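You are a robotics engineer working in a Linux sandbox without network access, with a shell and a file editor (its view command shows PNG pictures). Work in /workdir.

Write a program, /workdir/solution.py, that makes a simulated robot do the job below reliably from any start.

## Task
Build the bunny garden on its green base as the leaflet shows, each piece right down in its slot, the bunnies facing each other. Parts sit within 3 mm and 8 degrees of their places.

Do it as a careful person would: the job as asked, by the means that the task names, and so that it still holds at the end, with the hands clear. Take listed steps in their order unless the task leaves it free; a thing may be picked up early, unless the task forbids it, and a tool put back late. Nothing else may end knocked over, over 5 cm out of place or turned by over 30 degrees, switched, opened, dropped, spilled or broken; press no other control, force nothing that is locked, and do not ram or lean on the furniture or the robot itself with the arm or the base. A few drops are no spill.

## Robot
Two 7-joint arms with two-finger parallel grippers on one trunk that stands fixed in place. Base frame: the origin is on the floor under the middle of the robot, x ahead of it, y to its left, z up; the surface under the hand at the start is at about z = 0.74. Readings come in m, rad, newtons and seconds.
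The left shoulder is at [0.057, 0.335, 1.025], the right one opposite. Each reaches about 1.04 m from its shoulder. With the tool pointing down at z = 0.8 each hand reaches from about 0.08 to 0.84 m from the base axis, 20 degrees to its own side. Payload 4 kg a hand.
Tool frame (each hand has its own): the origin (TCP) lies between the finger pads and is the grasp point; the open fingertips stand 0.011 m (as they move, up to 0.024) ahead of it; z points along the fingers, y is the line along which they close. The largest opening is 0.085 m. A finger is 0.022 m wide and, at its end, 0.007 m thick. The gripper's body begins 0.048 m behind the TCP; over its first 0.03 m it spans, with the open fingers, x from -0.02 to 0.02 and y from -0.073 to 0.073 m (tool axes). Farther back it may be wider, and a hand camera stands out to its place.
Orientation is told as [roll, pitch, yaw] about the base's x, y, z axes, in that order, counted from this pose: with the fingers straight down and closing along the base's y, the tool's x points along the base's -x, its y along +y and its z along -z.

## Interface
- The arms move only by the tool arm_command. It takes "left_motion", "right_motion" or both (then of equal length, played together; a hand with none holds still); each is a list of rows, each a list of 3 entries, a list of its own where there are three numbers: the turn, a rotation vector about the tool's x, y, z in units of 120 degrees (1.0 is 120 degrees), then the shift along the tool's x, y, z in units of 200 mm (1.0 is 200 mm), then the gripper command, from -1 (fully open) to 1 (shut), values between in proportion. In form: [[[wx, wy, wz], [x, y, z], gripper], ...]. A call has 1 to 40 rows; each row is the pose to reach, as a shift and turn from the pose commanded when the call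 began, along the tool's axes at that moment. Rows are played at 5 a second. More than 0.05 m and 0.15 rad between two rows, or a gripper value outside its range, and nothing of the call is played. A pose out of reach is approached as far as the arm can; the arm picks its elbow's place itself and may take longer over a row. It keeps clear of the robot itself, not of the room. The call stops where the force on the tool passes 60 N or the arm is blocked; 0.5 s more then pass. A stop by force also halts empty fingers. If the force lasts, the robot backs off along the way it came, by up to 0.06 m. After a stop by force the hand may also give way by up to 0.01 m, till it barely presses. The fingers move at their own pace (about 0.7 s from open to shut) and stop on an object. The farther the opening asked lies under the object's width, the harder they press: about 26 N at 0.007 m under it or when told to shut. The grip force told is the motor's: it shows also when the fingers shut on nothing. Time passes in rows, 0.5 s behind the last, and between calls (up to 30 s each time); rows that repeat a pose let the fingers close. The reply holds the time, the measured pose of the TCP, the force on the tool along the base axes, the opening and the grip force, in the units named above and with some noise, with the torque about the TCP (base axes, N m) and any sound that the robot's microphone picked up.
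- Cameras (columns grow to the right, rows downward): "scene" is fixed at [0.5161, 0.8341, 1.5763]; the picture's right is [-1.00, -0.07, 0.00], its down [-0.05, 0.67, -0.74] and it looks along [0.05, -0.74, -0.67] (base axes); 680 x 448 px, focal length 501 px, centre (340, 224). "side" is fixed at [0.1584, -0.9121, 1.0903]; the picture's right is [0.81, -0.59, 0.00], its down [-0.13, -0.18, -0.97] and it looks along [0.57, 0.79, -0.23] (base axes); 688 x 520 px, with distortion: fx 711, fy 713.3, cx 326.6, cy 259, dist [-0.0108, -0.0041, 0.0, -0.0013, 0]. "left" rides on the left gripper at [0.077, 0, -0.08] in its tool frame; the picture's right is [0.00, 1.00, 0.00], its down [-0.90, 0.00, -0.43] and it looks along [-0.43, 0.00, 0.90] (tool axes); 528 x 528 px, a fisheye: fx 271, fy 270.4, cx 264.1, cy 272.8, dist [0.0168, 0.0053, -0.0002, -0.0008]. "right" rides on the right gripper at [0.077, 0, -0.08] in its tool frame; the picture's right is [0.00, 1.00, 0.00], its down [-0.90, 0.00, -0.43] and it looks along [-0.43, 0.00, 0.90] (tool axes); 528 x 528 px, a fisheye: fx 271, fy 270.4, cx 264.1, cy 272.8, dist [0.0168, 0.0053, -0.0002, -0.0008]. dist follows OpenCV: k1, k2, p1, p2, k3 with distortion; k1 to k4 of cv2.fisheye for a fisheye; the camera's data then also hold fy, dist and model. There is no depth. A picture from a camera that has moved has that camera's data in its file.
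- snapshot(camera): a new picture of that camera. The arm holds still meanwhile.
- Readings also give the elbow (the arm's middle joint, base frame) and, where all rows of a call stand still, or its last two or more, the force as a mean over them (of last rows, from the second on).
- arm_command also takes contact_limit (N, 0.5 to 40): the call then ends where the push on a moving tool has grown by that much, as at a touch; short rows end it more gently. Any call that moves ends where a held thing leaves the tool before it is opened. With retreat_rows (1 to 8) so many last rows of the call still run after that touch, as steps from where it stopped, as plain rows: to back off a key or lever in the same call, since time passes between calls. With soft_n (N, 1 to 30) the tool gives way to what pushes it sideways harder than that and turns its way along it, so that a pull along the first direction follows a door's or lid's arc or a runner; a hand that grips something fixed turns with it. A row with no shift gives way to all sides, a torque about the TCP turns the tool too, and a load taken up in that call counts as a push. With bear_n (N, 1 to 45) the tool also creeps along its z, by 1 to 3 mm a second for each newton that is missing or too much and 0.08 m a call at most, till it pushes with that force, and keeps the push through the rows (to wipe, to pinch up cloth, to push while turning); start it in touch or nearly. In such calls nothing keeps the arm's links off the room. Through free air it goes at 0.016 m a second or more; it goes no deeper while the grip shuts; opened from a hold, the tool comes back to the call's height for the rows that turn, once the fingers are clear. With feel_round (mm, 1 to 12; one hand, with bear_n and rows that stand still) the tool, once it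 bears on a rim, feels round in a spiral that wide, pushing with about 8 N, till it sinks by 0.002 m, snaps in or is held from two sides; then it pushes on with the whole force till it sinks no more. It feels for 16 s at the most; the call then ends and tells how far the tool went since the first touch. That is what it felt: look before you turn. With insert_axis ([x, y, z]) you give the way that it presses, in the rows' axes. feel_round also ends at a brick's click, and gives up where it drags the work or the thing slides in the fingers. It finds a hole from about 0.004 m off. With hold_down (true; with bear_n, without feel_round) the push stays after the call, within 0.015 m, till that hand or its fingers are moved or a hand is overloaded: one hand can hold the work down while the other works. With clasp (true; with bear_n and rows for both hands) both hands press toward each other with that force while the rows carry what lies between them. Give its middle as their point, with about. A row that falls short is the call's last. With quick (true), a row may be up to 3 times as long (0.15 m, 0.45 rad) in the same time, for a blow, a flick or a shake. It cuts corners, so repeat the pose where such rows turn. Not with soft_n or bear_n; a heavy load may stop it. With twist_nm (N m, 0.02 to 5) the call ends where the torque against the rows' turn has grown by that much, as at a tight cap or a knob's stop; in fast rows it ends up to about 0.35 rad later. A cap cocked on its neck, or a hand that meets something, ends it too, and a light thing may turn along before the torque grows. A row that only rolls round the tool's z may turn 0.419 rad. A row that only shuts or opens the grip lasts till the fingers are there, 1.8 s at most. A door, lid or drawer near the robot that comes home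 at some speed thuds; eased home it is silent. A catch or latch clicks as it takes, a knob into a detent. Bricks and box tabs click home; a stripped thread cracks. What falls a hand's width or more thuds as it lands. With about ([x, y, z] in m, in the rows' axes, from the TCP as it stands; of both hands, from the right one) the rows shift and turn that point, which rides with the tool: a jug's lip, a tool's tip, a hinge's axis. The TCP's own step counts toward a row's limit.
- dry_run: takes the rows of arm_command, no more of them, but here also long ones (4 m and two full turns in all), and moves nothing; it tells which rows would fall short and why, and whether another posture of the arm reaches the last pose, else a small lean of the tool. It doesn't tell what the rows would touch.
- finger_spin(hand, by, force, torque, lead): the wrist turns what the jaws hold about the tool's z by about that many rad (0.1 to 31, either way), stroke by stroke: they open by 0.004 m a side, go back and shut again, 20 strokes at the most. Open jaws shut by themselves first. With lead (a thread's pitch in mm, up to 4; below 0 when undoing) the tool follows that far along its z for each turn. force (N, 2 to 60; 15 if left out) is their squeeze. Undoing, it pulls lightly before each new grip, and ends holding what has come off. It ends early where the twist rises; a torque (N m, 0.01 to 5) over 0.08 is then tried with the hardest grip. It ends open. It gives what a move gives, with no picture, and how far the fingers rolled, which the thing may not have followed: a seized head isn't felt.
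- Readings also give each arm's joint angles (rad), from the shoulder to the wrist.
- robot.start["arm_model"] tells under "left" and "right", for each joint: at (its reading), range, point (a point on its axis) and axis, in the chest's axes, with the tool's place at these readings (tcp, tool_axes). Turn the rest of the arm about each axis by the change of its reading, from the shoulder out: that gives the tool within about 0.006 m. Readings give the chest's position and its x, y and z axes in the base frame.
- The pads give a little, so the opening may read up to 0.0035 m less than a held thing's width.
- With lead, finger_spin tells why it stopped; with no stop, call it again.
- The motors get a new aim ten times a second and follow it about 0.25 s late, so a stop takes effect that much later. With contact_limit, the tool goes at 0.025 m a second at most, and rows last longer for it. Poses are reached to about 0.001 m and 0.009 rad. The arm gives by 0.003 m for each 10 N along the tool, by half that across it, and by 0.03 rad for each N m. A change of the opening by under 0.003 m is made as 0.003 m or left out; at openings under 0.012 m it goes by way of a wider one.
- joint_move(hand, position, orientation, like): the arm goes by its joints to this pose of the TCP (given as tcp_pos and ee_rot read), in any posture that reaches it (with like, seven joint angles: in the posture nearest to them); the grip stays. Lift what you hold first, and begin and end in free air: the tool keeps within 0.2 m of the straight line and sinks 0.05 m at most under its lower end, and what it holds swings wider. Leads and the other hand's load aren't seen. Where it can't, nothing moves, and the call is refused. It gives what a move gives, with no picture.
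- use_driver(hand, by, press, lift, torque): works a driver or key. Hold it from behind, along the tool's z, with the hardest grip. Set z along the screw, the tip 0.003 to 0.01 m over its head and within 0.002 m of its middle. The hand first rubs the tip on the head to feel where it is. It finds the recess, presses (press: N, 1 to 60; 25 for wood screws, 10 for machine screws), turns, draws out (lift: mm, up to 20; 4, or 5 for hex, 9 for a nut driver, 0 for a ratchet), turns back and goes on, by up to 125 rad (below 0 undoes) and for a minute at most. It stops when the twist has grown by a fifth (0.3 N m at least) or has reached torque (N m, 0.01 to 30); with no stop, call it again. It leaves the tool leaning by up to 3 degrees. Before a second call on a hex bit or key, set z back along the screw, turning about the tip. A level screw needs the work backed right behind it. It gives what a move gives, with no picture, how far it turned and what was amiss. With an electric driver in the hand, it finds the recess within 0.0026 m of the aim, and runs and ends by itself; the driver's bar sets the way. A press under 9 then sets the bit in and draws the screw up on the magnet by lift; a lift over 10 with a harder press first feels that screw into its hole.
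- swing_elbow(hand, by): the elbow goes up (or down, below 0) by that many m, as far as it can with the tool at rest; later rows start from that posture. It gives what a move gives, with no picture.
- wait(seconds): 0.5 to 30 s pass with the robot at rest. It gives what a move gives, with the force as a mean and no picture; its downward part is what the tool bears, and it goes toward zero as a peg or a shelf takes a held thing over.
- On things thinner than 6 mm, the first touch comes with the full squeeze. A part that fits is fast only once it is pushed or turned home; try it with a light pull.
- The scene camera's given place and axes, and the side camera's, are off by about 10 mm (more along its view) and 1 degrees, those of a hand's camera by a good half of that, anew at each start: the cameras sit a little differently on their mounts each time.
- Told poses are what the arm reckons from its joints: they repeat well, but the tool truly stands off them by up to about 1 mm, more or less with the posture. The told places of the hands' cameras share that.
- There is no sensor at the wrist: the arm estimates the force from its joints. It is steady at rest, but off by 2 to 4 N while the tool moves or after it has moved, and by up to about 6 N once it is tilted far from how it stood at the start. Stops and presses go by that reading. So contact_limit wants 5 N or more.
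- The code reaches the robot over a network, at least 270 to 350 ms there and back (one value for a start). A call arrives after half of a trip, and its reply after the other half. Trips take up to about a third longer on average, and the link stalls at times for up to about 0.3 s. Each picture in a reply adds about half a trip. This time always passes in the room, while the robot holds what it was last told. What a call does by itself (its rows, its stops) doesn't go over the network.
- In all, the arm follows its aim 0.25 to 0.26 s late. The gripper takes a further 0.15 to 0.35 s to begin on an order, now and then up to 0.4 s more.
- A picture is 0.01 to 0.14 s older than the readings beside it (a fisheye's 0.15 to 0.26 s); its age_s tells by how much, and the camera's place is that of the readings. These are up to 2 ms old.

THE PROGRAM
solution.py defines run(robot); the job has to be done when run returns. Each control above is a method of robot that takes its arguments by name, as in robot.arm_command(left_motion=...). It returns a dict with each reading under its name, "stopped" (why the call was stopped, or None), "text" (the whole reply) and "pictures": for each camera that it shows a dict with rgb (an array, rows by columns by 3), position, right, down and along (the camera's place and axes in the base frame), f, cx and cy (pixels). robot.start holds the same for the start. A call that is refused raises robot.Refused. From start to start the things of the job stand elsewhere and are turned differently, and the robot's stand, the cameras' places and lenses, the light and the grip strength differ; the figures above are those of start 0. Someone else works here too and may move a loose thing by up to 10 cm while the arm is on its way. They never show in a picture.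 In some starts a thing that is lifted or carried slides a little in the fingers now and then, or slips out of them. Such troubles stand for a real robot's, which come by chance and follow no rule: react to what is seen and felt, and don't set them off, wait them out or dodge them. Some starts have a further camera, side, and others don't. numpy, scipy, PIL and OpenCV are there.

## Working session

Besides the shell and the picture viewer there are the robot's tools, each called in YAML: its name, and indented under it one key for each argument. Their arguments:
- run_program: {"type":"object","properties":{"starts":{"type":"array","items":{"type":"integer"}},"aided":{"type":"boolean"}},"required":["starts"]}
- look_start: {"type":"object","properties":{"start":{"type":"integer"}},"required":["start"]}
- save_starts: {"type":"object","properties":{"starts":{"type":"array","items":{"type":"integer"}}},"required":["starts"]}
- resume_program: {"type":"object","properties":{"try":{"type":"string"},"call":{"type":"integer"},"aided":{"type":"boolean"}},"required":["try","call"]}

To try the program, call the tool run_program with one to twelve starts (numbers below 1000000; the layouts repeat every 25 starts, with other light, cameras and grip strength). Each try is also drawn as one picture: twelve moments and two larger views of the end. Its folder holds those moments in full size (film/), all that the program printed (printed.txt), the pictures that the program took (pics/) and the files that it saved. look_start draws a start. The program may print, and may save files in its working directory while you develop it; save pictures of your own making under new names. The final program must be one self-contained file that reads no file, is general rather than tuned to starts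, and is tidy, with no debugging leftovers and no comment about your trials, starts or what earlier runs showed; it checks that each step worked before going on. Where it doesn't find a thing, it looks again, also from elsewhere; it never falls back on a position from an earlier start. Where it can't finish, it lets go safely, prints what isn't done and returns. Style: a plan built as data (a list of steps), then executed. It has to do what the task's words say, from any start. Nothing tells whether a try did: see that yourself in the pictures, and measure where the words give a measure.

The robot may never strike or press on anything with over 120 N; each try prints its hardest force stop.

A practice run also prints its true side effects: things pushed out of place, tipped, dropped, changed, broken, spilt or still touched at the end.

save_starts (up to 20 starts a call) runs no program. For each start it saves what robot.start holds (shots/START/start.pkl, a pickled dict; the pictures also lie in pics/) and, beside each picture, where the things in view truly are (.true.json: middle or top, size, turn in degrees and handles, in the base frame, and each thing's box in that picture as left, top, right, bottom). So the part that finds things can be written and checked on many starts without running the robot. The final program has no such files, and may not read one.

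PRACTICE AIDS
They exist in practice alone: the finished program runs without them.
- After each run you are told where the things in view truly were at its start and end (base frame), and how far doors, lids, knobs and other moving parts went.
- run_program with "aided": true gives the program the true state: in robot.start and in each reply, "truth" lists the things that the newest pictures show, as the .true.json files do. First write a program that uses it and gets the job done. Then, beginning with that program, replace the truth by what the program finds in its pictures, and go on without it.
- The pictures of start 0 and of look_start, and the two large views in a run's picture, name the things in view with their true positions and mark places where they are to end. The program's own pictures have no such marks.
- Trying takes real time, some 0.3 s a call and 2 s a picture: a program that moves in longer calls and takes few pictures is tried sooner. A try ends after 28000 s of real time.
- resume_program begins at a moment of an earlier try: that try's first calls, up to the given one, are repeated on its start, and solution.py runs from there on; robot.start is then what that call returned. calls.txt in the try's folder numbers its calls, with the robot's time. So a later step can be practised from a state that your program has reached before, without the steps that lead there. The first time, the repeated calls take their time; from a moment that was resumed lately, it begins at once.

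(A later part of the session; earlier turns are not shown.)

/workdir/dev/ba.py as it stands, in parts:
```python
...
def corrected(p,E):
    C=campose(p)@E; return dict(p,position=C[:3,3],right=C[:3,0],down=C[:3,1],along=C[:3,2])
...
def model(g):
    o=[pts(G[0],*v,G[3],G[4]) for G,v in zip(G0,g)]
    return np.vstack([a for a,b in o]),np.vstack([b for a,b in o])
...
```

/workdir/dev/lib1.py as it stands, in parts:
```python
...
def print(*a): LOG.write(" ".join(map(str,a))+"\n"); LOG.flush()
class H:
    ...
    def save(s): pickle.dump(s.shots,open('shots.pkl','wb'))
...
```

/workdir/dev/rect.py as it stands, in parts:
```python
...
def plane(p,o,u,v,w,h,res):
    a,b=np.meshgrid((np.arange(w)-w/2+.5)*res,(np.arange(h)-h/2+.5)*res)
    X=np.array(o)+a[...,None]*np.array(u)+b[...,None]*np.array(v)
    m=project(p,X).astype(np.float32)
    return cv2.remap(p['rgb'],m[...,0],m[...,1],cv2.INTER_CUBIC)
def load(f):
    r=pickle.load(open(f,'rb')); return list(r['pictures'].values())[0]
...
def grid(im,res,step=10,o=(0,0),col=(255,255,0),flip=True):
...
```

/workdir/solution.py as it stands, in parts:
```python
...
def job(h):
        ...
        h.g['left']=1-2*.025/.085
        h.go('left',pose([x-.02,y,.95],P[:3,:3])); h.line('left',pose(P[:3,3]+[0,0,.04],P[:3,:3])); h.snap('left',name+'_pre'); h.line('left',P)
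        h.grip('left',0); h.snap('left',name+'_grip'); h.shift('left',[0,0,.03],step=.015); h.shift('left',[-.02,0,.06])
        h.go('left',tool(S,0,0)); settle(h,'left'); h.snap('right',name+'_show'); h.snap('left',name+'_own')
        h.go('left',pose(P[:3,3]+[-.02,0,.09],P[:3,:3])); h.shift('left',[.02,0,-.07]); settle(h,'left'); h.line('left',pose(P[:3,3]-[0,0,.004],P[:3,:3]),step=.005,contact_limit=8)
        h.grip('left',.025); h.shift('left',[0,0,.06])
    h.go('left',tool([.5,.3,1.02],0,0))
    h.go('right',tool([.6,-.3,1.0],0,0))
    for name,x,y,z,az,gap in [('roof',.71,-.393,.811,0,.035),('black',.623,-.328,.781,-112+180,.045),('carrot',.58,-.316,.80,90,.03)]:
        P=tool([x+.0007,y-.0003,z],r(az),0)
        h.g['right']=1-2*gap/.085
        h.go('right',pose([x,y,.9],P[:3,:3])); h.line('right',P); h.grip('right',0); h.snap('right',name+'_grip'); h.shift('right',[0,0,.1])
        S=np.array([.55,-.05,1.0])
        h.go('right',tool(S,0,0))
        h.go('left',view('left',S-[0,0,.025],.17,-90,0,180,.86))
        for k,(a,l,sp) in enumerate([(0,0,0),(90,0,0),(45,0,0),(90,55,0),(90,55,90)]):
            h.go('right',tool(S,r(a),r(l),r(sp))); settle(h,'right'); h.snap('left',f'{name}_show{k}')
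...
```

```bash
cd /workdir; python3 - <<'E'
s=open('solution.py').read()
s=s.replace("('carrot',.58,-.316,.80,90,.03)]","('carrot',.58,-.316,.80,90,.03),('egg',.6855,-.502,.7625,77,.045),('beige',.732,-.313,.781,1,.045)]")
open('solution.py','w').write(s)
E
```

```text
(no output)
```

run_program:
  starts: [1]

```text
start 1: the program ran to its end; ended at 428 s after 256 calls; force stops 0; side effects: none; picture: runs/006_start1/film.png
truly, at the start (base frame, m): garden base middle [0.634, -0.06, 0.75], turned -95.0 degrees; picket fence middle [0.585, 0.278, 0.771], turned -90.0 degrees; picket fence middle [0.629, 0.278, 0.771], turned -90.0 degrees; picket fence middle [0.673, 0.278, 0.771], turned -90.0 degrees; picket fence middle [0.717, 0.278, 0.771], turned -90.0 degrees; hutch door wall middle [0.585, 0.144, 0.782], turned -90.0 degrees; hutch window wall middle [0.629, 0.144, 0.782], turned -90.0 degrees; hutch roof middle [0.71, -0.393, 0.776], turned -90.0 degrees; green tree half middle [0.673, 0.144, 0.799], turned -90.0 degrees; pink tree half middle [0.717, 0.144, 0.799], turned -90.0 degrees; wooden carrot middle [0.541, -0.279, 0.769], turned 55.0 degrees; wooden carrot middle [0.58, -0.316, 0.772], turned -90.0 degrees; wooden carrot middle [0.543, -0.236, 0.769], turned 121.0 degrees; wooden carrot middle [0.759, -0.264, 0.769], turned -19.0 degrees; black garden bunny middle [0.623, -0.328, 0.775], turned -112.0 degrees; beige garden bunny middle [0.732, -0.313, 0.775], turned 1.0 degrees
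truly, at the end (base frame, m): garden base middle [0.634, -0.06, 0.75], turned -95.0 degrees; picket fence middle [0.558, 0.272, 0.771], turned -98.0 degrees; picket fence middle [0.609, 0.264, 0.771], turned -98.0 degrees; picket fence middle [0.649, 0.259, 0.771], turned -98.0 degrees; picket fence middle [0.693, 0.253, 0.771], turned -98.0 degrees; hutch door wall middle [0.543, 0.14, 0.782], turned -98.0 degrees; hutch window wall middle [0.581, 0.134, 0.782], turned -98.0 degrees; hutch roof middle [0.702, -0.394, 0.776], turned -90.0 degrees; green tree half middle [0.63, 0.126, 0.799], turned -98.0 degrees; pink tree half middle [0.76, 0.097, 0.743], turned -138.0 degrees; wooden carrot middle [0.541, -0.279, 0.769], turned 55.0 degrees; wooden carrot middle [0.662, -0.243, 0.758], turned 33.0 degrees; wooden carrot middle [0.543, -0.236, 0.769], turned 121.0 degrees; wooden carrot middle [0.759, -0.264, 0.769], turned -19.0 degrees; black garden bunny middle [0.627, -0.327, 0.775], turned -117.0 degrees; beige garden bunny middle [0.731, -0.313, 0.775], turned 1.0 degrees
```

```bash
cd /workdir; grep -n "^left" runs/006_start1/log.txt | sed 's/\["left joints.*//; s/real.*//; s/reach//' | cut -c1-190 | sed -n 2,36p; cat > dev/show.py <<'E'
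import sys; sys.path.insert(0,'dev')
from ba import *
def sheet(ims,n,f='view/a.png'):
    while len(ims)%n: ims.append(ims[0]*0)
    save(f,np.vstack([np.hstack(ims[i:i+n]) for i in range(0,len(ims),n)]))
E
python3 -c "
import sys; sys.path.insert(0,'dev')
from show import *
S=pickle.load(open('runs/006_start1/shots.pkl','rb')); print(list(S))
sheet([S[n]['rgb'] for n in ['door_show','window_show','green_show','pink_show','fence_show','door_own','green_own','fence_own']],4)
"
```

```text
21:left 12 [0.565 0.144 0.95 ] err [ 0.5 -0.6 -0.1] [0. 0. 0.]  0.587 q7 0.97/0.97 F [0.8, 1.8, -0.1] gap 0.0244 None t 53.4 
22:left 3 [0.586 0.144 0.866] err [ 0.2 -0.7 -0.2] [-0.002 -0.     0.001]  0.578 q7 0.95/0.95 F [1.1, 0.4, 0.5] gap 0.0244 None t 54.9 
23:left 2 [0.586 0.144 0.826] err [0.5 0.  0.6] [-0.002 -0.002  0.001]  0.569 q7 0.93/0.93 F [2.1, 0.7, 0.0] gap 0.0244 None t 56.6 
24:left 1 [0.586 0.144 0.826] err [ 0.1  0.5 -0.3] [-0.002  0.002  0.001]  0.569 q7 0.93/0.93 F [1.6, 0.9, 0.0] gap 0.006 None t 58.3 
25:left 3 [0.586 0.144 0.856] err [0.3 0.  0.7] [-0.002 -0.002  0.001]  0.575 q7 0.95/0.94 F [1.5, 0.6, -2.7] gap 0.006 None t 60.3 
26:left 3 [0.566 0.144 0.916] err [-0.1 -0.4 -0.3] [-0.002 -0.     0.001]  0.575 q7 0.95/0.95 F [1.9, -0.1, -0.9] gap 0.006 None t 61.7 
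27:left 12 [0.55 0.05 1.  ] err [-0.1  0.5 -0.1] [ 0.003 -0.004 -0.002]  0.632 q7 -0.72/-0.57 F [1.3, 0.5, -1.5] gap 0.006 None t 65.0 
28:left 2 [0.55 0.05 1.  ] err [-0.3  0.5 -0.4] [ 0.002 -0.004 -0.006]  0.632 q7 -0.72/-0.57 F [1.2, 0.4, -1.5] gap 0.006 None t 66.2 
29:left 12 [0.566 0.144 0.916] err [0.1 0.5 0.1] [-0.    -0.002 -0.004]  0.575 q7 0.95/0.95 F [1.1, -0.7, 0.5] gap 0.006 None t 70.5 
30:left 3 [0.586 0.144 0.846] err [ 0.5 -0.1  0.5] [ 0.    -0.002  0.   ]  0.573 q7 0.94/0.94 F [1.9, 1.3, -0.1] gap 0.006 None t 72.0 
31:left 2 [0.586 0.144 0.846] err [0.5 0.3 0. ] [ 0.    -0.002  0.   ]  0.573 q7 0.94/0.94 F [1.8, 1.2, 0.0] gap 0.006 None t 73.2 
32:left 5 [0.586 0.144 0.822] err [ 0.6  0.3 16. ] [-0.     0.001  0.   ]  0.568 q7 0.93/0.94 F [1.4, 1.0, 1.8] gap 0.006 stopped in row 4 (left hand): the force on the tool changed by as mu
33:left 1 [0.586 0.144 0.838] err [0. 0. 0.] [0. 0. 0.]  0.572 q7 0.94/0.94 F [2.0, 0.7, 1.2] gap 0.0248 None t 76.5 
34:left 3 [0.586 0.144 0.898] err [-0.5 -0.1  0.5] [ 0.    -0.001 -0.   ]  0.588 q7 0.97/0.97 F [2.1, 0.8, -1.2] gap 0.0248 None t 78.0 
35:left 2 [0.609 0.144 0.95 ] err [-0.6 -0.5 -0.2] [-0.002 -0.002  0.   ]  0.625 q7 1.03/1.02 F [1.1, -0.1, -1.1] gap 0.0248 None t 79.3 
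36:left 3 [0.63  0.144 0.866] err [-0.7 -0.2 -0.1] [0. 0. 0.]  0.618 q7 1.02/1.01 F [1.1, 0.4, 0.2] gap 0.0248 None t 80.7 
37:left 2 [0.63  0.144 0.826] err [ 2.1 -0.8  7. ] [-0.004 -0.019  0.001]  0.610 q7 1.00/0.99 F [0.3, 1.2, 8.6] gap 0.0252 None t 82.5 
38:left 1 [0.63  0.144 0.826] err [-0.4 -0.8  2.5] [-0.003 -0.005  0.001]  0.610 q7 1.00/1.00 F [0.8, 0.9, 4.8] gap 0.006 None t 84.1 
39:left 3 [0.63  0.144 0.856] err [-0.7  0.2  0.6] [-0.003 -0.005  0.001]  0.616 q7 1.02/1.01 F [1.5, 0.2, -1.7] gap 0.006 None t 86.1 
40:left 3 [0.61  0.144 0.916] err [-1.   0.4  0. ] [-0.003 -0.004  0.001]  0.614 q7 1.01/1.01 F [2.3, -0.1, -1.2] gap 0.006 None t 87.6 
41:left 12 [0.55 0.05 1.  ] err [-0.2 -0.2 -0.6] [-0.002 -0.     0.004]  0.632 q7 -0.72/-0.57 F [2.3, 0.9, -1.3] gap 0.006 None t 90.8 
42:left 2 [0.55 0.05 1.  ] err [-0.3 -0.3 -0.6] [-0.002 -0.     0.   ]  0.632 q7 -0.72/-0.56 F [2.3, 1.1, -1.3] gap 0.006 None t 92.1 
43:left 12 [0.61  0.144 0.916] err [-0.3 -0.1  0.2] [ 0.    -0.004  0.003]  0.614 q7 1.01/1.00 F [0.3, -1.0, 0.6] gap 0.006 None t 96.4 
44:left 3 [0.63  0.144 0.846] err [-0.5 -0.9 -0.6] [-0.002 -0.002  0.002]  0.613 q7 1.01/1.00 F [0.6, 1.1, 0.2] gap 0.006 None t 97.8 
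45:left 2 [0.63  0.144 0.846] err [-0.6 -0.5 -0.1] [-0.002 -0.002  0.002]  0.613 q7 1.01/1.00 F [0.7, 1.1, 0.1] gap 0.006 None t 99.1 
46:left 5 [0.63  0.144 0.822] err [-0.4 -0.1  6.3] [-0.002 -0.002  0.002]  0.609 q7 1.00/1.00 F [1.1, 0.1, 1.4] gap 0.006 stopped in row 5 (left hand): the force on the tool changed by as mu
47:left 1 [0.629 0.144 0.828] err [ 0.1  0.  -0.1] [0. 0. 0.]  0.609 q7 1.00/1.00 F [1.2, 0.0, 1.1] gap 0.0248 None t 102.6 
48:left 3 [0.629 0.144 0.888] err [-0.2 -0.3 -0.3] [0. 0. 0.]  0.623 q7 1.03/1.02 F [2.4, 0.3, -0.2] gap 0.0248 None t 104.2 
49:left 2 [0.653 0.144 0.95 ] err [-0.3 -0.6 -0.8] [-0.002 -0.002  0.002]  0.664 q7 1.10/1.08 F [1.8, 1.3, -1.1] gap 0.0248 None t 105.5 
50:left 2 [0.674 0.144 0.899] err [ 0.1 -0.9 -0.6] [-0.002 -0.002  0.002]  0.667 q7 1.11/1.09 F [1.1, -0.2, 0.8] gap 0.0248 None t 106.7 
51:left 2 [0.674 0.144 0.859] err [ 0.1 -0.3  0. ] [ 0.    -0.002  0.002]  0.657 q7 1.09/1.08 F [1.3, -0.4, 0.9] gap 0.0248 None t 108.5 
52:left 1 [0.674 0.144 0.859] err [ 0.1 -0.4  0. ] [-0.002 -0.     0.002]  0.657 q7 1.09/1.08 F [0.6, -0.2, 0.8] gap 0.006 None t 110.2 
53:left 3 [0.674 0.144 0.889] err [-0.3 -0.9  0.7] [-0.002 -0.004  0.002]  0.664 q7 1.10/1.09 F [0.8, 0.5, -1.7] gap 0.006 None t 112.1 
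54:left 3 [0.654 0.144 0.949] err [-0.1 -0.7  0.4] [-0.002 -0.002  0.002]  0.665 q7 1.10/1.09 F [2.6, -0.3, -0.9] gap 0.006 None t 113.6 
55:left 12 [0.55 0.05 1.  ] err [ 0.  -0.7  0.1] [ 0.002 -0.004 -0.004]  0.632 q7 -0.72/-0.58 F [2.4, 1.4, -1.5] gap 0.006 None t 116.8 
['t1', 't2', 't3', 't4', 'door_pre', 'door_grip', 'door_show', 'door_own', 'window_pre', 'window_grip', 'window_show', 'window_own', 'green_pre', 'green_grip', 'green_show', 'green_own', 'pink_pre', 'pink_grip', 'pink_show', 'pink_own', 'fence_pre', 'fence_grip', 'fence_show', 'fence_own', 'roof_grip', 'roof_show0', 'roof_show1', 'roof_show2', 'roof_show3', 'roof_show4', 'roof_own', 'black_grip', 'black_show0', 'black_show1', 'black_show2', 'black_show3', 'black_show4', 'black_own', 'carrot_grip', 'carrot_show0', 'carrot_show1', 'carrot_show2', 'carrot_show3', 'carrot_show4', 'carrot_own', 'egg_grip', 'egg_show0', 'egg_show1', 'egg_show2', 'egg_show3', 'egg_show4', 'egg_own', 'beige_grip', 'beige_show0', 'beige_show1', 'beige_show2', 'beige_show3', 'beige_show4', 'beige_own']
```

View /workdir/view/a.png

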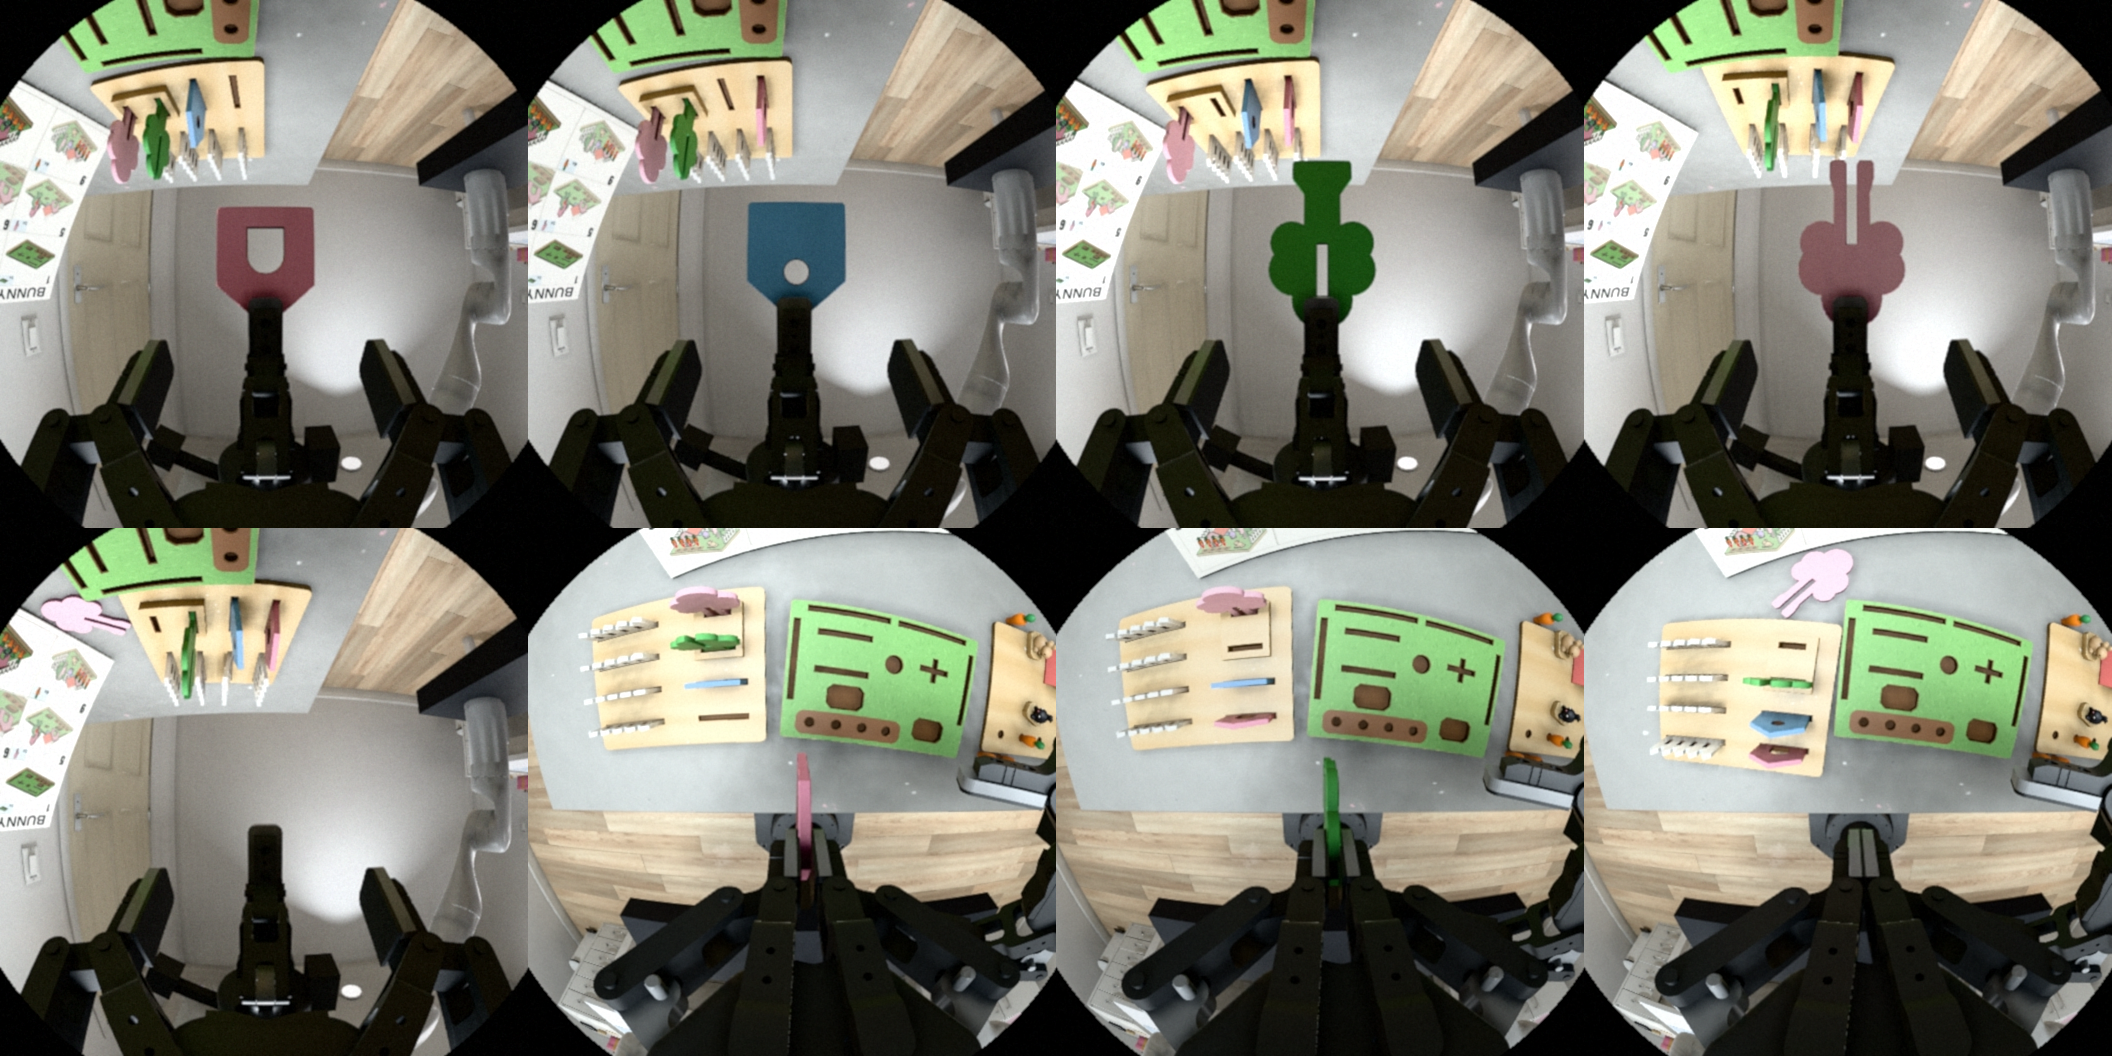

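```bash
cd /workdir; cat >> dev/show.py <<'E'
CAL=pickle.load(open('dev/cal1.pkl','rb'))
def rpy(r,p,y): return Rot.from_euler('xyz',[r,p,y]).as_matrix()@np.diag([-1.,1,-1])
def toolof(p,h): return np.array(p['read'][h+'_tcp_pos']),rpy(*p['read'][h+'_ee_rot'])
def cal(p): return corrected(p,CAL[p['cam']])
def bright(im,g=.6): return (255*(im/255.)**g).astype(np.uint8)
E
python3 -c "
import sys; sys.path.insert(0,'dev')
from show import *
S=pickle.load(open('runs/006_start1/shots.pkl','rb'))
ims=[]
for n in ['door','window','green','pink']:
    p=S[n+'_show']; t,R=toolof(p,'left'); o=t+R[:,2]*.06+np.array([0,-.003,0])
    ims.append(grid(bright(plane(cal(p),o,R[:,0],R[:,2],500,800,.00016)),.16,10,(0,60),flip=False))
sheet(ims,4)
"
```

```text
(no output)
```

View /workdir/view/a.png

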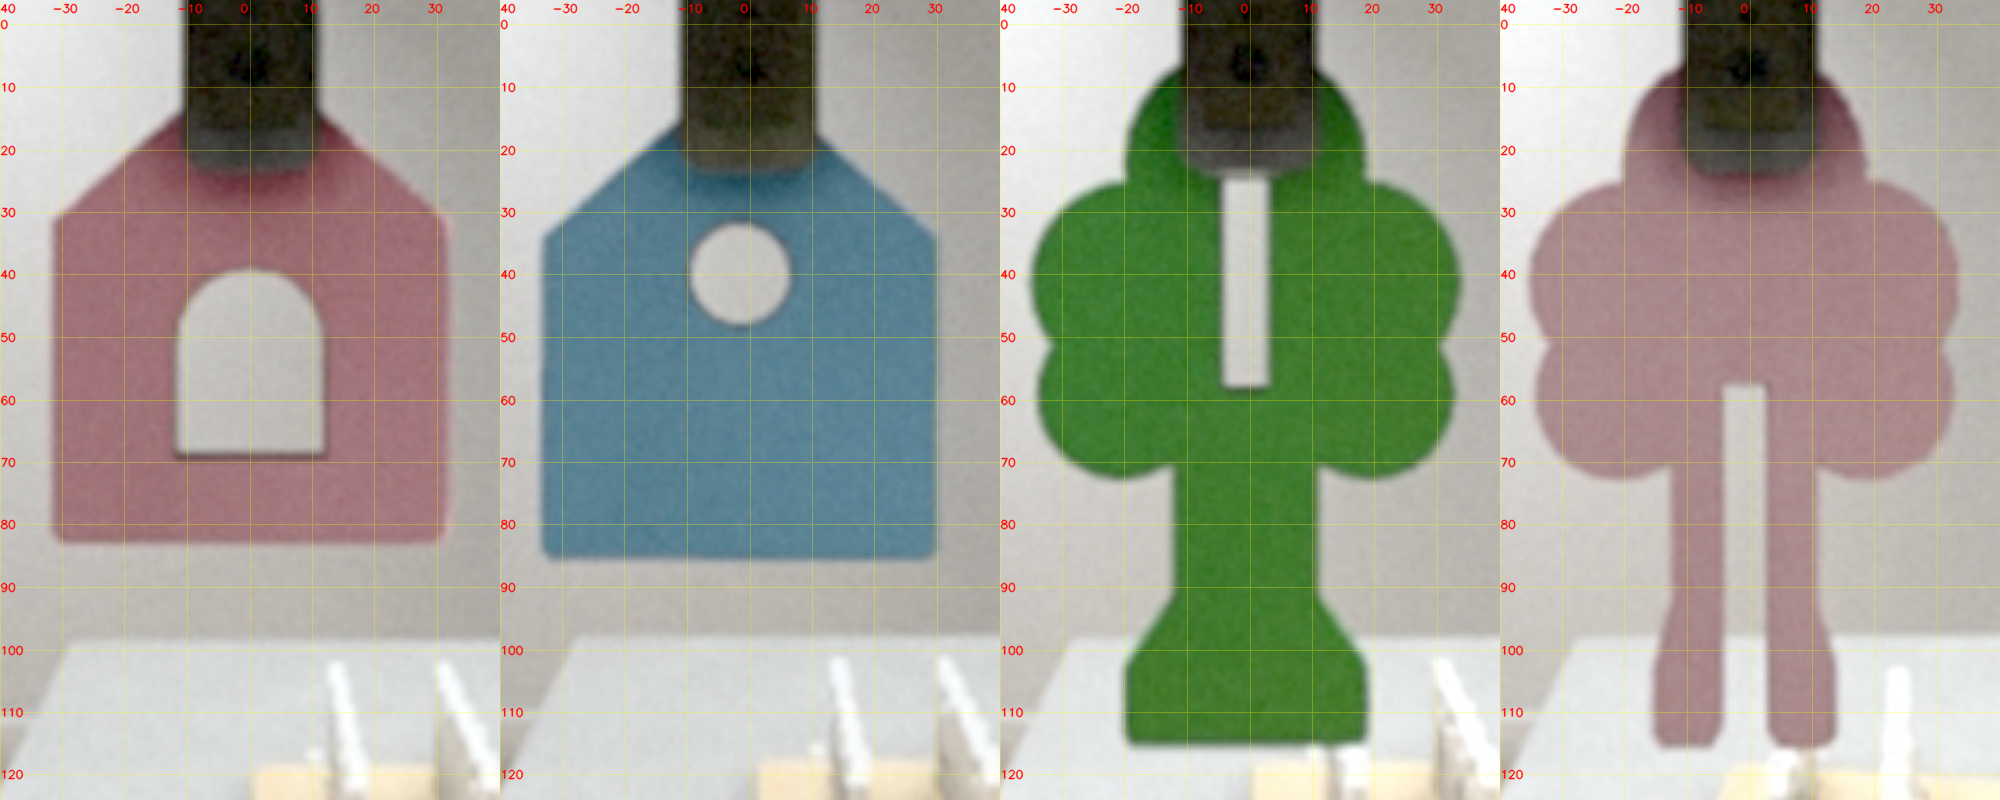

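```bash
cd /workdir
python3 -c "
import sys; sys.path.insert(0,'dev')
from show import *
S=pickle.load(open('runs/006_start1/shots.pkl','rb'))
def v(n,sz=(480,400),res=.0002,zc=.035):
    p=S[n]; t,R=toolof(p,'right'); c=cal(p); o=t+R[:,2]*zc
    return grid(bright(plane(c,o,[-1,0,0],[0,0,-1],sz[0],sz[1],res)),res*1000,10,(0,zc*1000),flip=False)
sheet([v(f'roof_show{k}') for k in (0,1,3,4)]+[v(f'black_show{k}',zc=.015) for k in (0,1,3,4)]+[v(f'beige_show{k}',zc=.015) for k in (0,1,2,4)]+[v(n,zc=z) for n,z in (('carrot_show0',.03),('carrot_show1',.03),('egg_show0',.015),('egg_show1',.015))],4)
"; grep -n "^right" runs/006_start1/log.txt | sed 's/\["right joints.*//; s/real.*//; s/reach//' | awk '$2==1' | cut -c1-150 | sed 's/q7.*F/F/' | tail -12
```

```text
112:right 1 [ 0.711 -0.394  0.818] err [0.1 1.  0.1] [0. 0. 0.]  0.662 F [0.9, -1.3, -2.0] gap 0.0348 None t 239.1 
116:right 1 [ 0.624 -0.328  0.781] err [1.3 1.  2.3] [0.    0.    0.004]  0.568 F [-0.2, -0.4, 3.5] gap 0.0279 None t 247.0 
120:right 1 [ 0.55 -0.05  1.  ] err [-0.1 -0.2 -0.1] [ 0.    -0.004  0.004]  0.632 F [2.0, -0.1, -0.2] gap 0.0 None t 254.1 
133:right 1 [ 0.627 -0.328  0.824] err [ 0.   0.4 -0.7] [-0.001 -0.002 -0.   ]  0.575 F [1.5, 1.9, -2.7] gap 0.0452 None t 283.7 
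137:right 1 [ 0.581 -0.316  0.8  ] err [ 0.  -0.8  3.3] [-0.002  0.007 -0.002]  0.528 F [3.1, -0.5, 5.7] gap 0.0127 None t 291.1 
154:right 1 [ 0.581 -0.316  0.796] err [0.1 0.2 0.7] [ 0.002  0.003 -0.   ]  0.527 F [0.5, -0.8, -1.2] gap 0.03 None t 330.9 
158:right 1 [ 0.686 -0.502  0.762] err [-0.2 -0.3  1.4] [-0.002 -0.001 -0.002]  0.651 F [0.8, -0.3, 1.4] gap 0.0256 None t 338.5 
162:right 1 [ 0.55 -0.05  1.  ] err [ 0.4 -0.8 -0.1] [-0.     0.002  0.004]  0.632 F [0.4, -1.0, -1.5] gap 0.0256 None t 347.3 
175:right 1 [ 0.687 -0.503  0.764] err [-1.   0.6  0.2] [0. 0. 0.]  0.653 F [2.1, 0.4, 0.5] gap 0.0449 None t 379.0 
179:right 1 [ 0.733 -0.313  0.781] err [-0.8  0.4  0.5] [ 0.005  0.    -0.004]  0.676 F [1.1, -1.0, -0.7] gap 0.0279 None t 386.6 
183:right 1 [ 0.55 -0.05  1.  ] err [-0.5  0.4 -0.3] [ 0.    -0.002  0.002]  0.632 F [1.3, 0.8, -1.8] gap 0.0279 None t 395.6 
196:right 1 [ 0.733 -0.313  0.777] err [0.6 0.2 5.4] [ 0.001 -0.002 -0.002]  0.676 F [1.4, -0.8, -1.1] gap 0.0449 None t 426.4 
```

View /workdir/view/a.png

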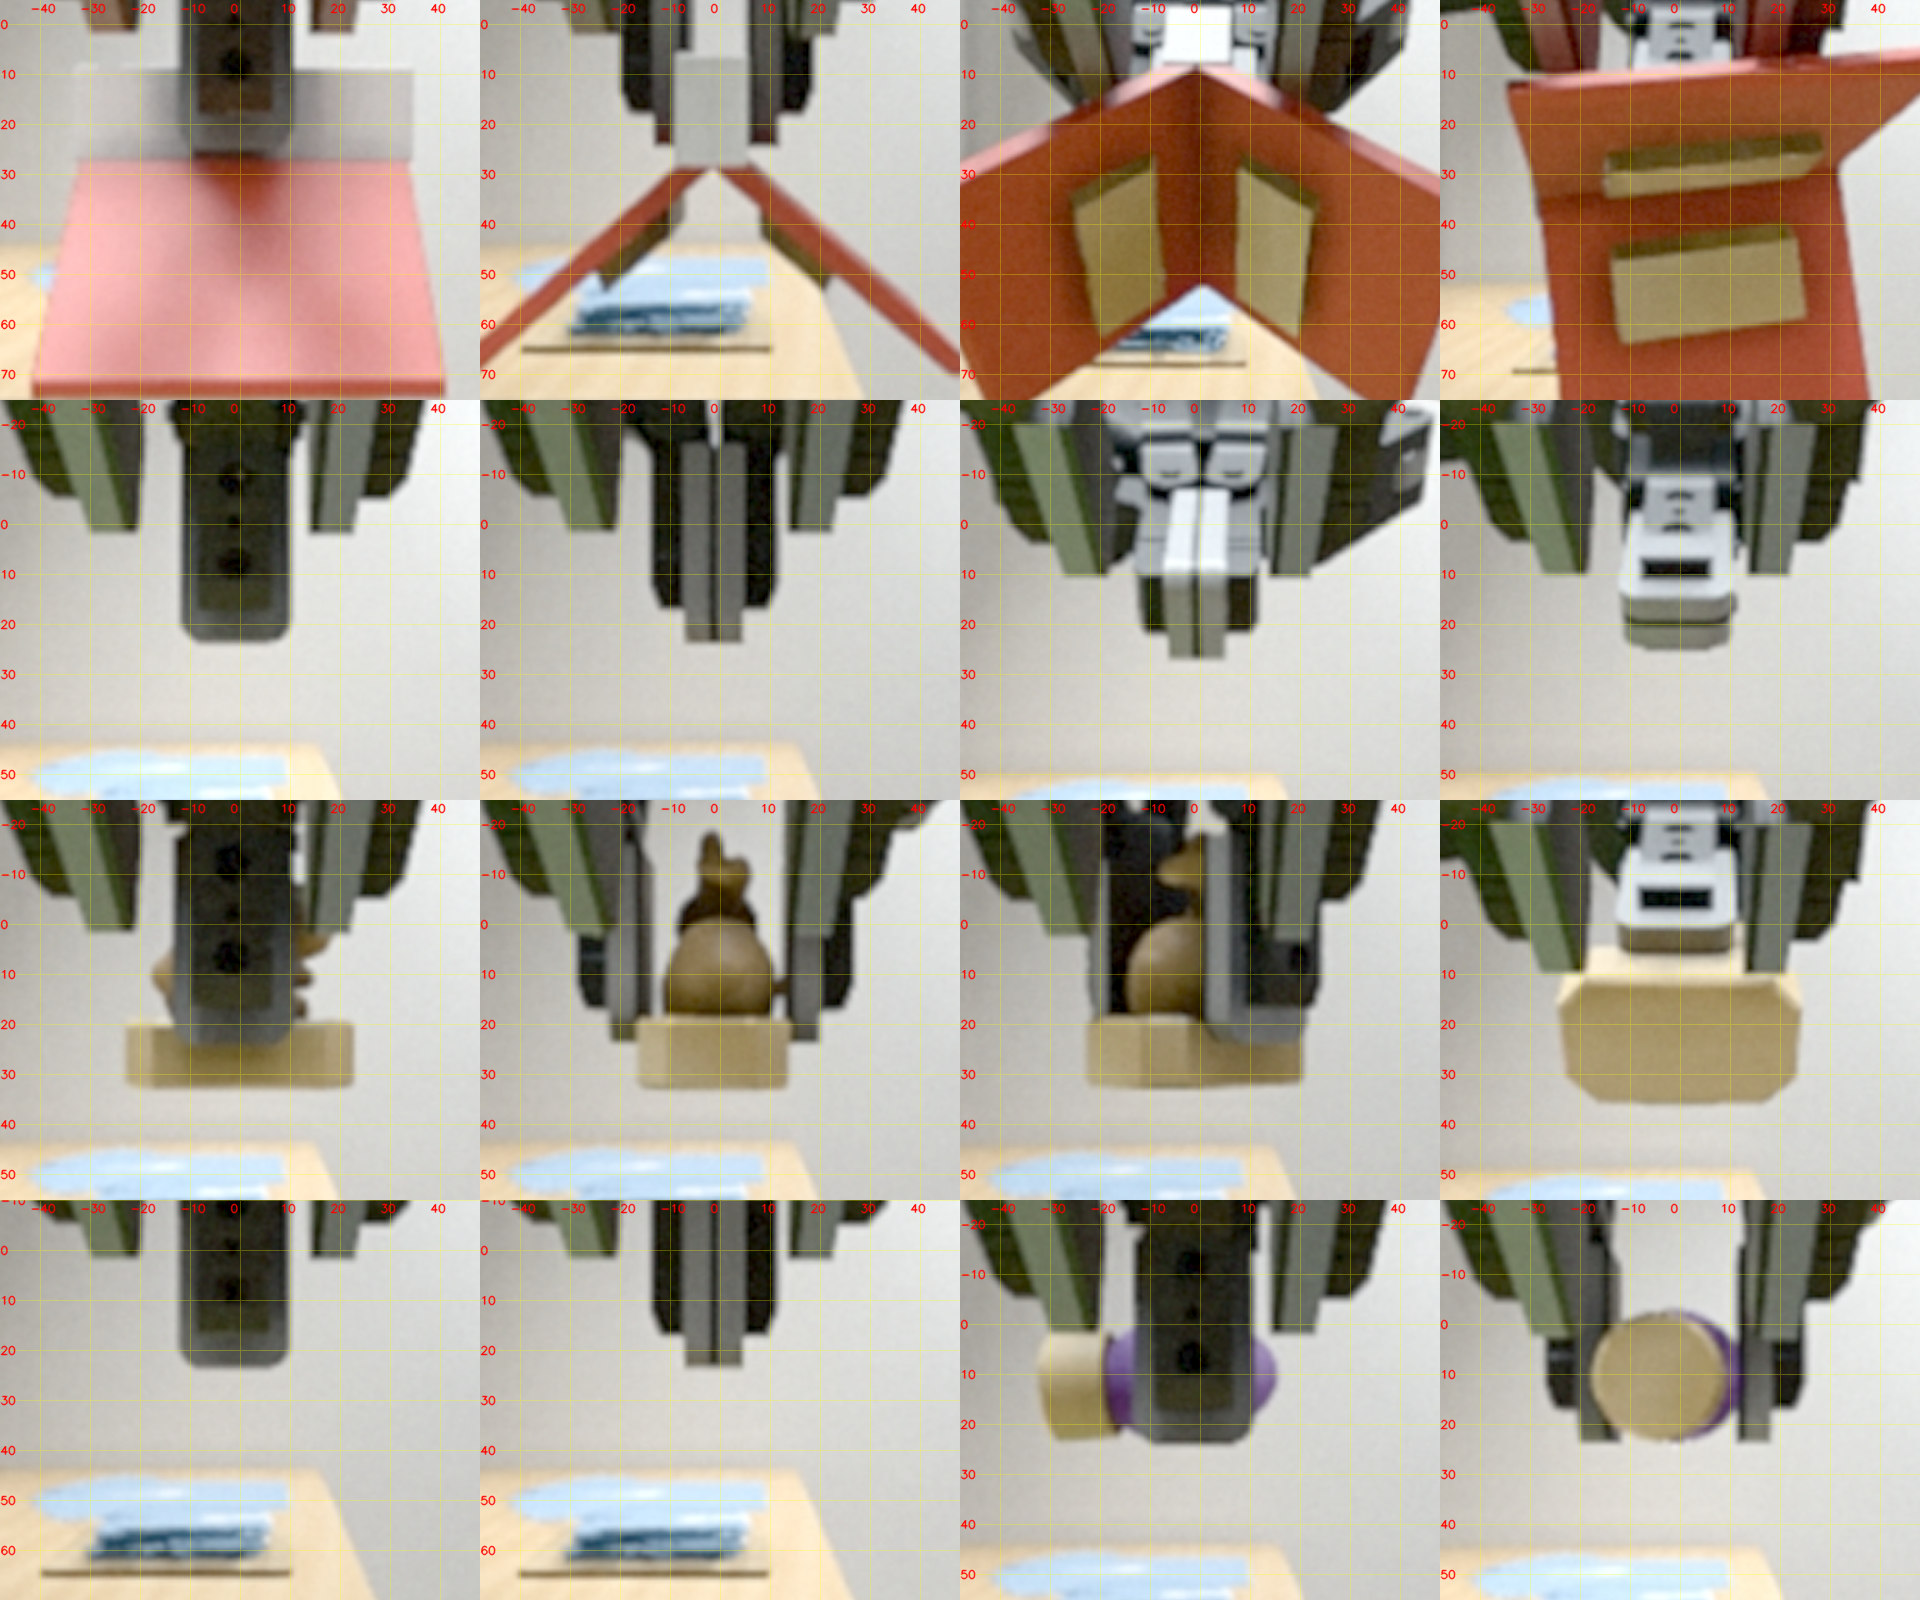

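```bash
cd /workdir; sed -n '115,119p;136,140p' runs/006_start1/log.txt | sed 's/\["right joints.*//; s/real.*//; s/reach//; s/q7.*F/F/' | cut -c1-260; python3 -c "
import sys; sys.path.insert(0,'dev')
from show import *
S=pickle.load(open('runs/006_start1/shots.pkl','rb'))
def crop(p,X,res=.00022,n=(400,400)):
    c=cal(p); a=np.array(X)-c['position']; a/=np.linalg.norm(a); u=np.cross(a,[0,0,1.]) if a[2]>-.97 else np.cross(a,[1.,0,0]); u/=np.linalg.norm(u); v=np.cross(a,u)
    return bright(plane(c,X,u,v,*n,res),.7)
T=pickle.load(open('runs/005_start1/shots.pkl','rb'))
bl=[.6237,-.3283,.772];be=[.7327,-.3133,.772];ca=[.5807,-.3163,.772]
sheet([crop(S['t1'],bl),crop(S['t3'],bl),crop(S['t2'],be),crop(S['t3'],be),crop(S['t4'],[.688,-.494,.753]),crop(S['t1'],[.5437,-.2363,.769]),crop(S['t2'],[.7597,-.2643,.769]),crop(S['black_grip'],bl),crop(S['carrot_grip'],ca),crop(S['roof_grip'],[.71,-.393,.78],.0004)],5)
"
```

```text
right 4 [ 0.624 -0.328  0.781] err [0.3 1.1 0.6] [-0.002  0.004  0.004]  0.568 F [2.2, -0.8, -0.5] gap 0.0449 None t 245.0 
right 1 [ 0.624 -0.328  0.781] err [1.3 1.  2.3] [0.    0.    0.004]  0.568 F [-0.2, -0.4, 3.5] gap 0.0279 None t 247.0 
right 4 [ 0.624 -0.328  0.881] err [0.  0.6 0.5] [-0.001 -0.002  0.004]  0.588 F [1.5, 0.1, -3.0] gap 0.0 stopped in row 4 (right hand): the held thing left the tool; the commanded pose is now the measured one t 249.1 
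right 10 [ 0.55 -0.05  1.  ] err [ 0.6 -0.1  0.4] [-0.002 -0.005  0.   ]  0.632 F [2.2, 0.3, -0.4] gap 0.0 None t 252.0 
left 1 [0.55  0.015 1.011] err [ 0.3 -0.6 -0.7] [-0.001 -0.006  0.002]  0.506 F [1.4, -0.3, -2.4] gap 0.0248 None t 253.0 
right 4 [ 0.581 -0.316  0.8  ] err [-1.2 -1.  -1. ] [-0.003  0.011 -0.   ]  0.528 F [3.0, -0.9, -1.0] gap 0.03 None t 289.5 
right 1 [ 0.581 -0.316  0.8  ] err [ 0.  -0.8  3.3] [-0.002  0.007 -0.002]  0.528 F [3.1, -0.5, 5.7] gap 0.0127 None t 291.1 
right 4 [ 0.581 -0.316  0.9  ] err [-0.7 -0.7 -1.7] [-0.003  0.013 -0.002]  0.553 F [2.1, -0.3, -1.1] gap 0.0127 None t 294.1 
right 12 [ 0.55 -0.05  1.  ] err [  4.3 -32.2 -14. ] [-0.001  0.01   0.203]  0.632 F [1.4, 0.3, -1.3] gap 0.0 stopped in row 11 (right hand): the held thing left the tool; the commanded pose is now the measured one t 297.2 
left 1 [0.55  0.015 1.011] err [ 0.1 -0.3 -0.7] [-0.001 -0.006  0.002]  0.506 F [1.0, 0.1, -2.2] gap 0.0248 None t 298.3 
```

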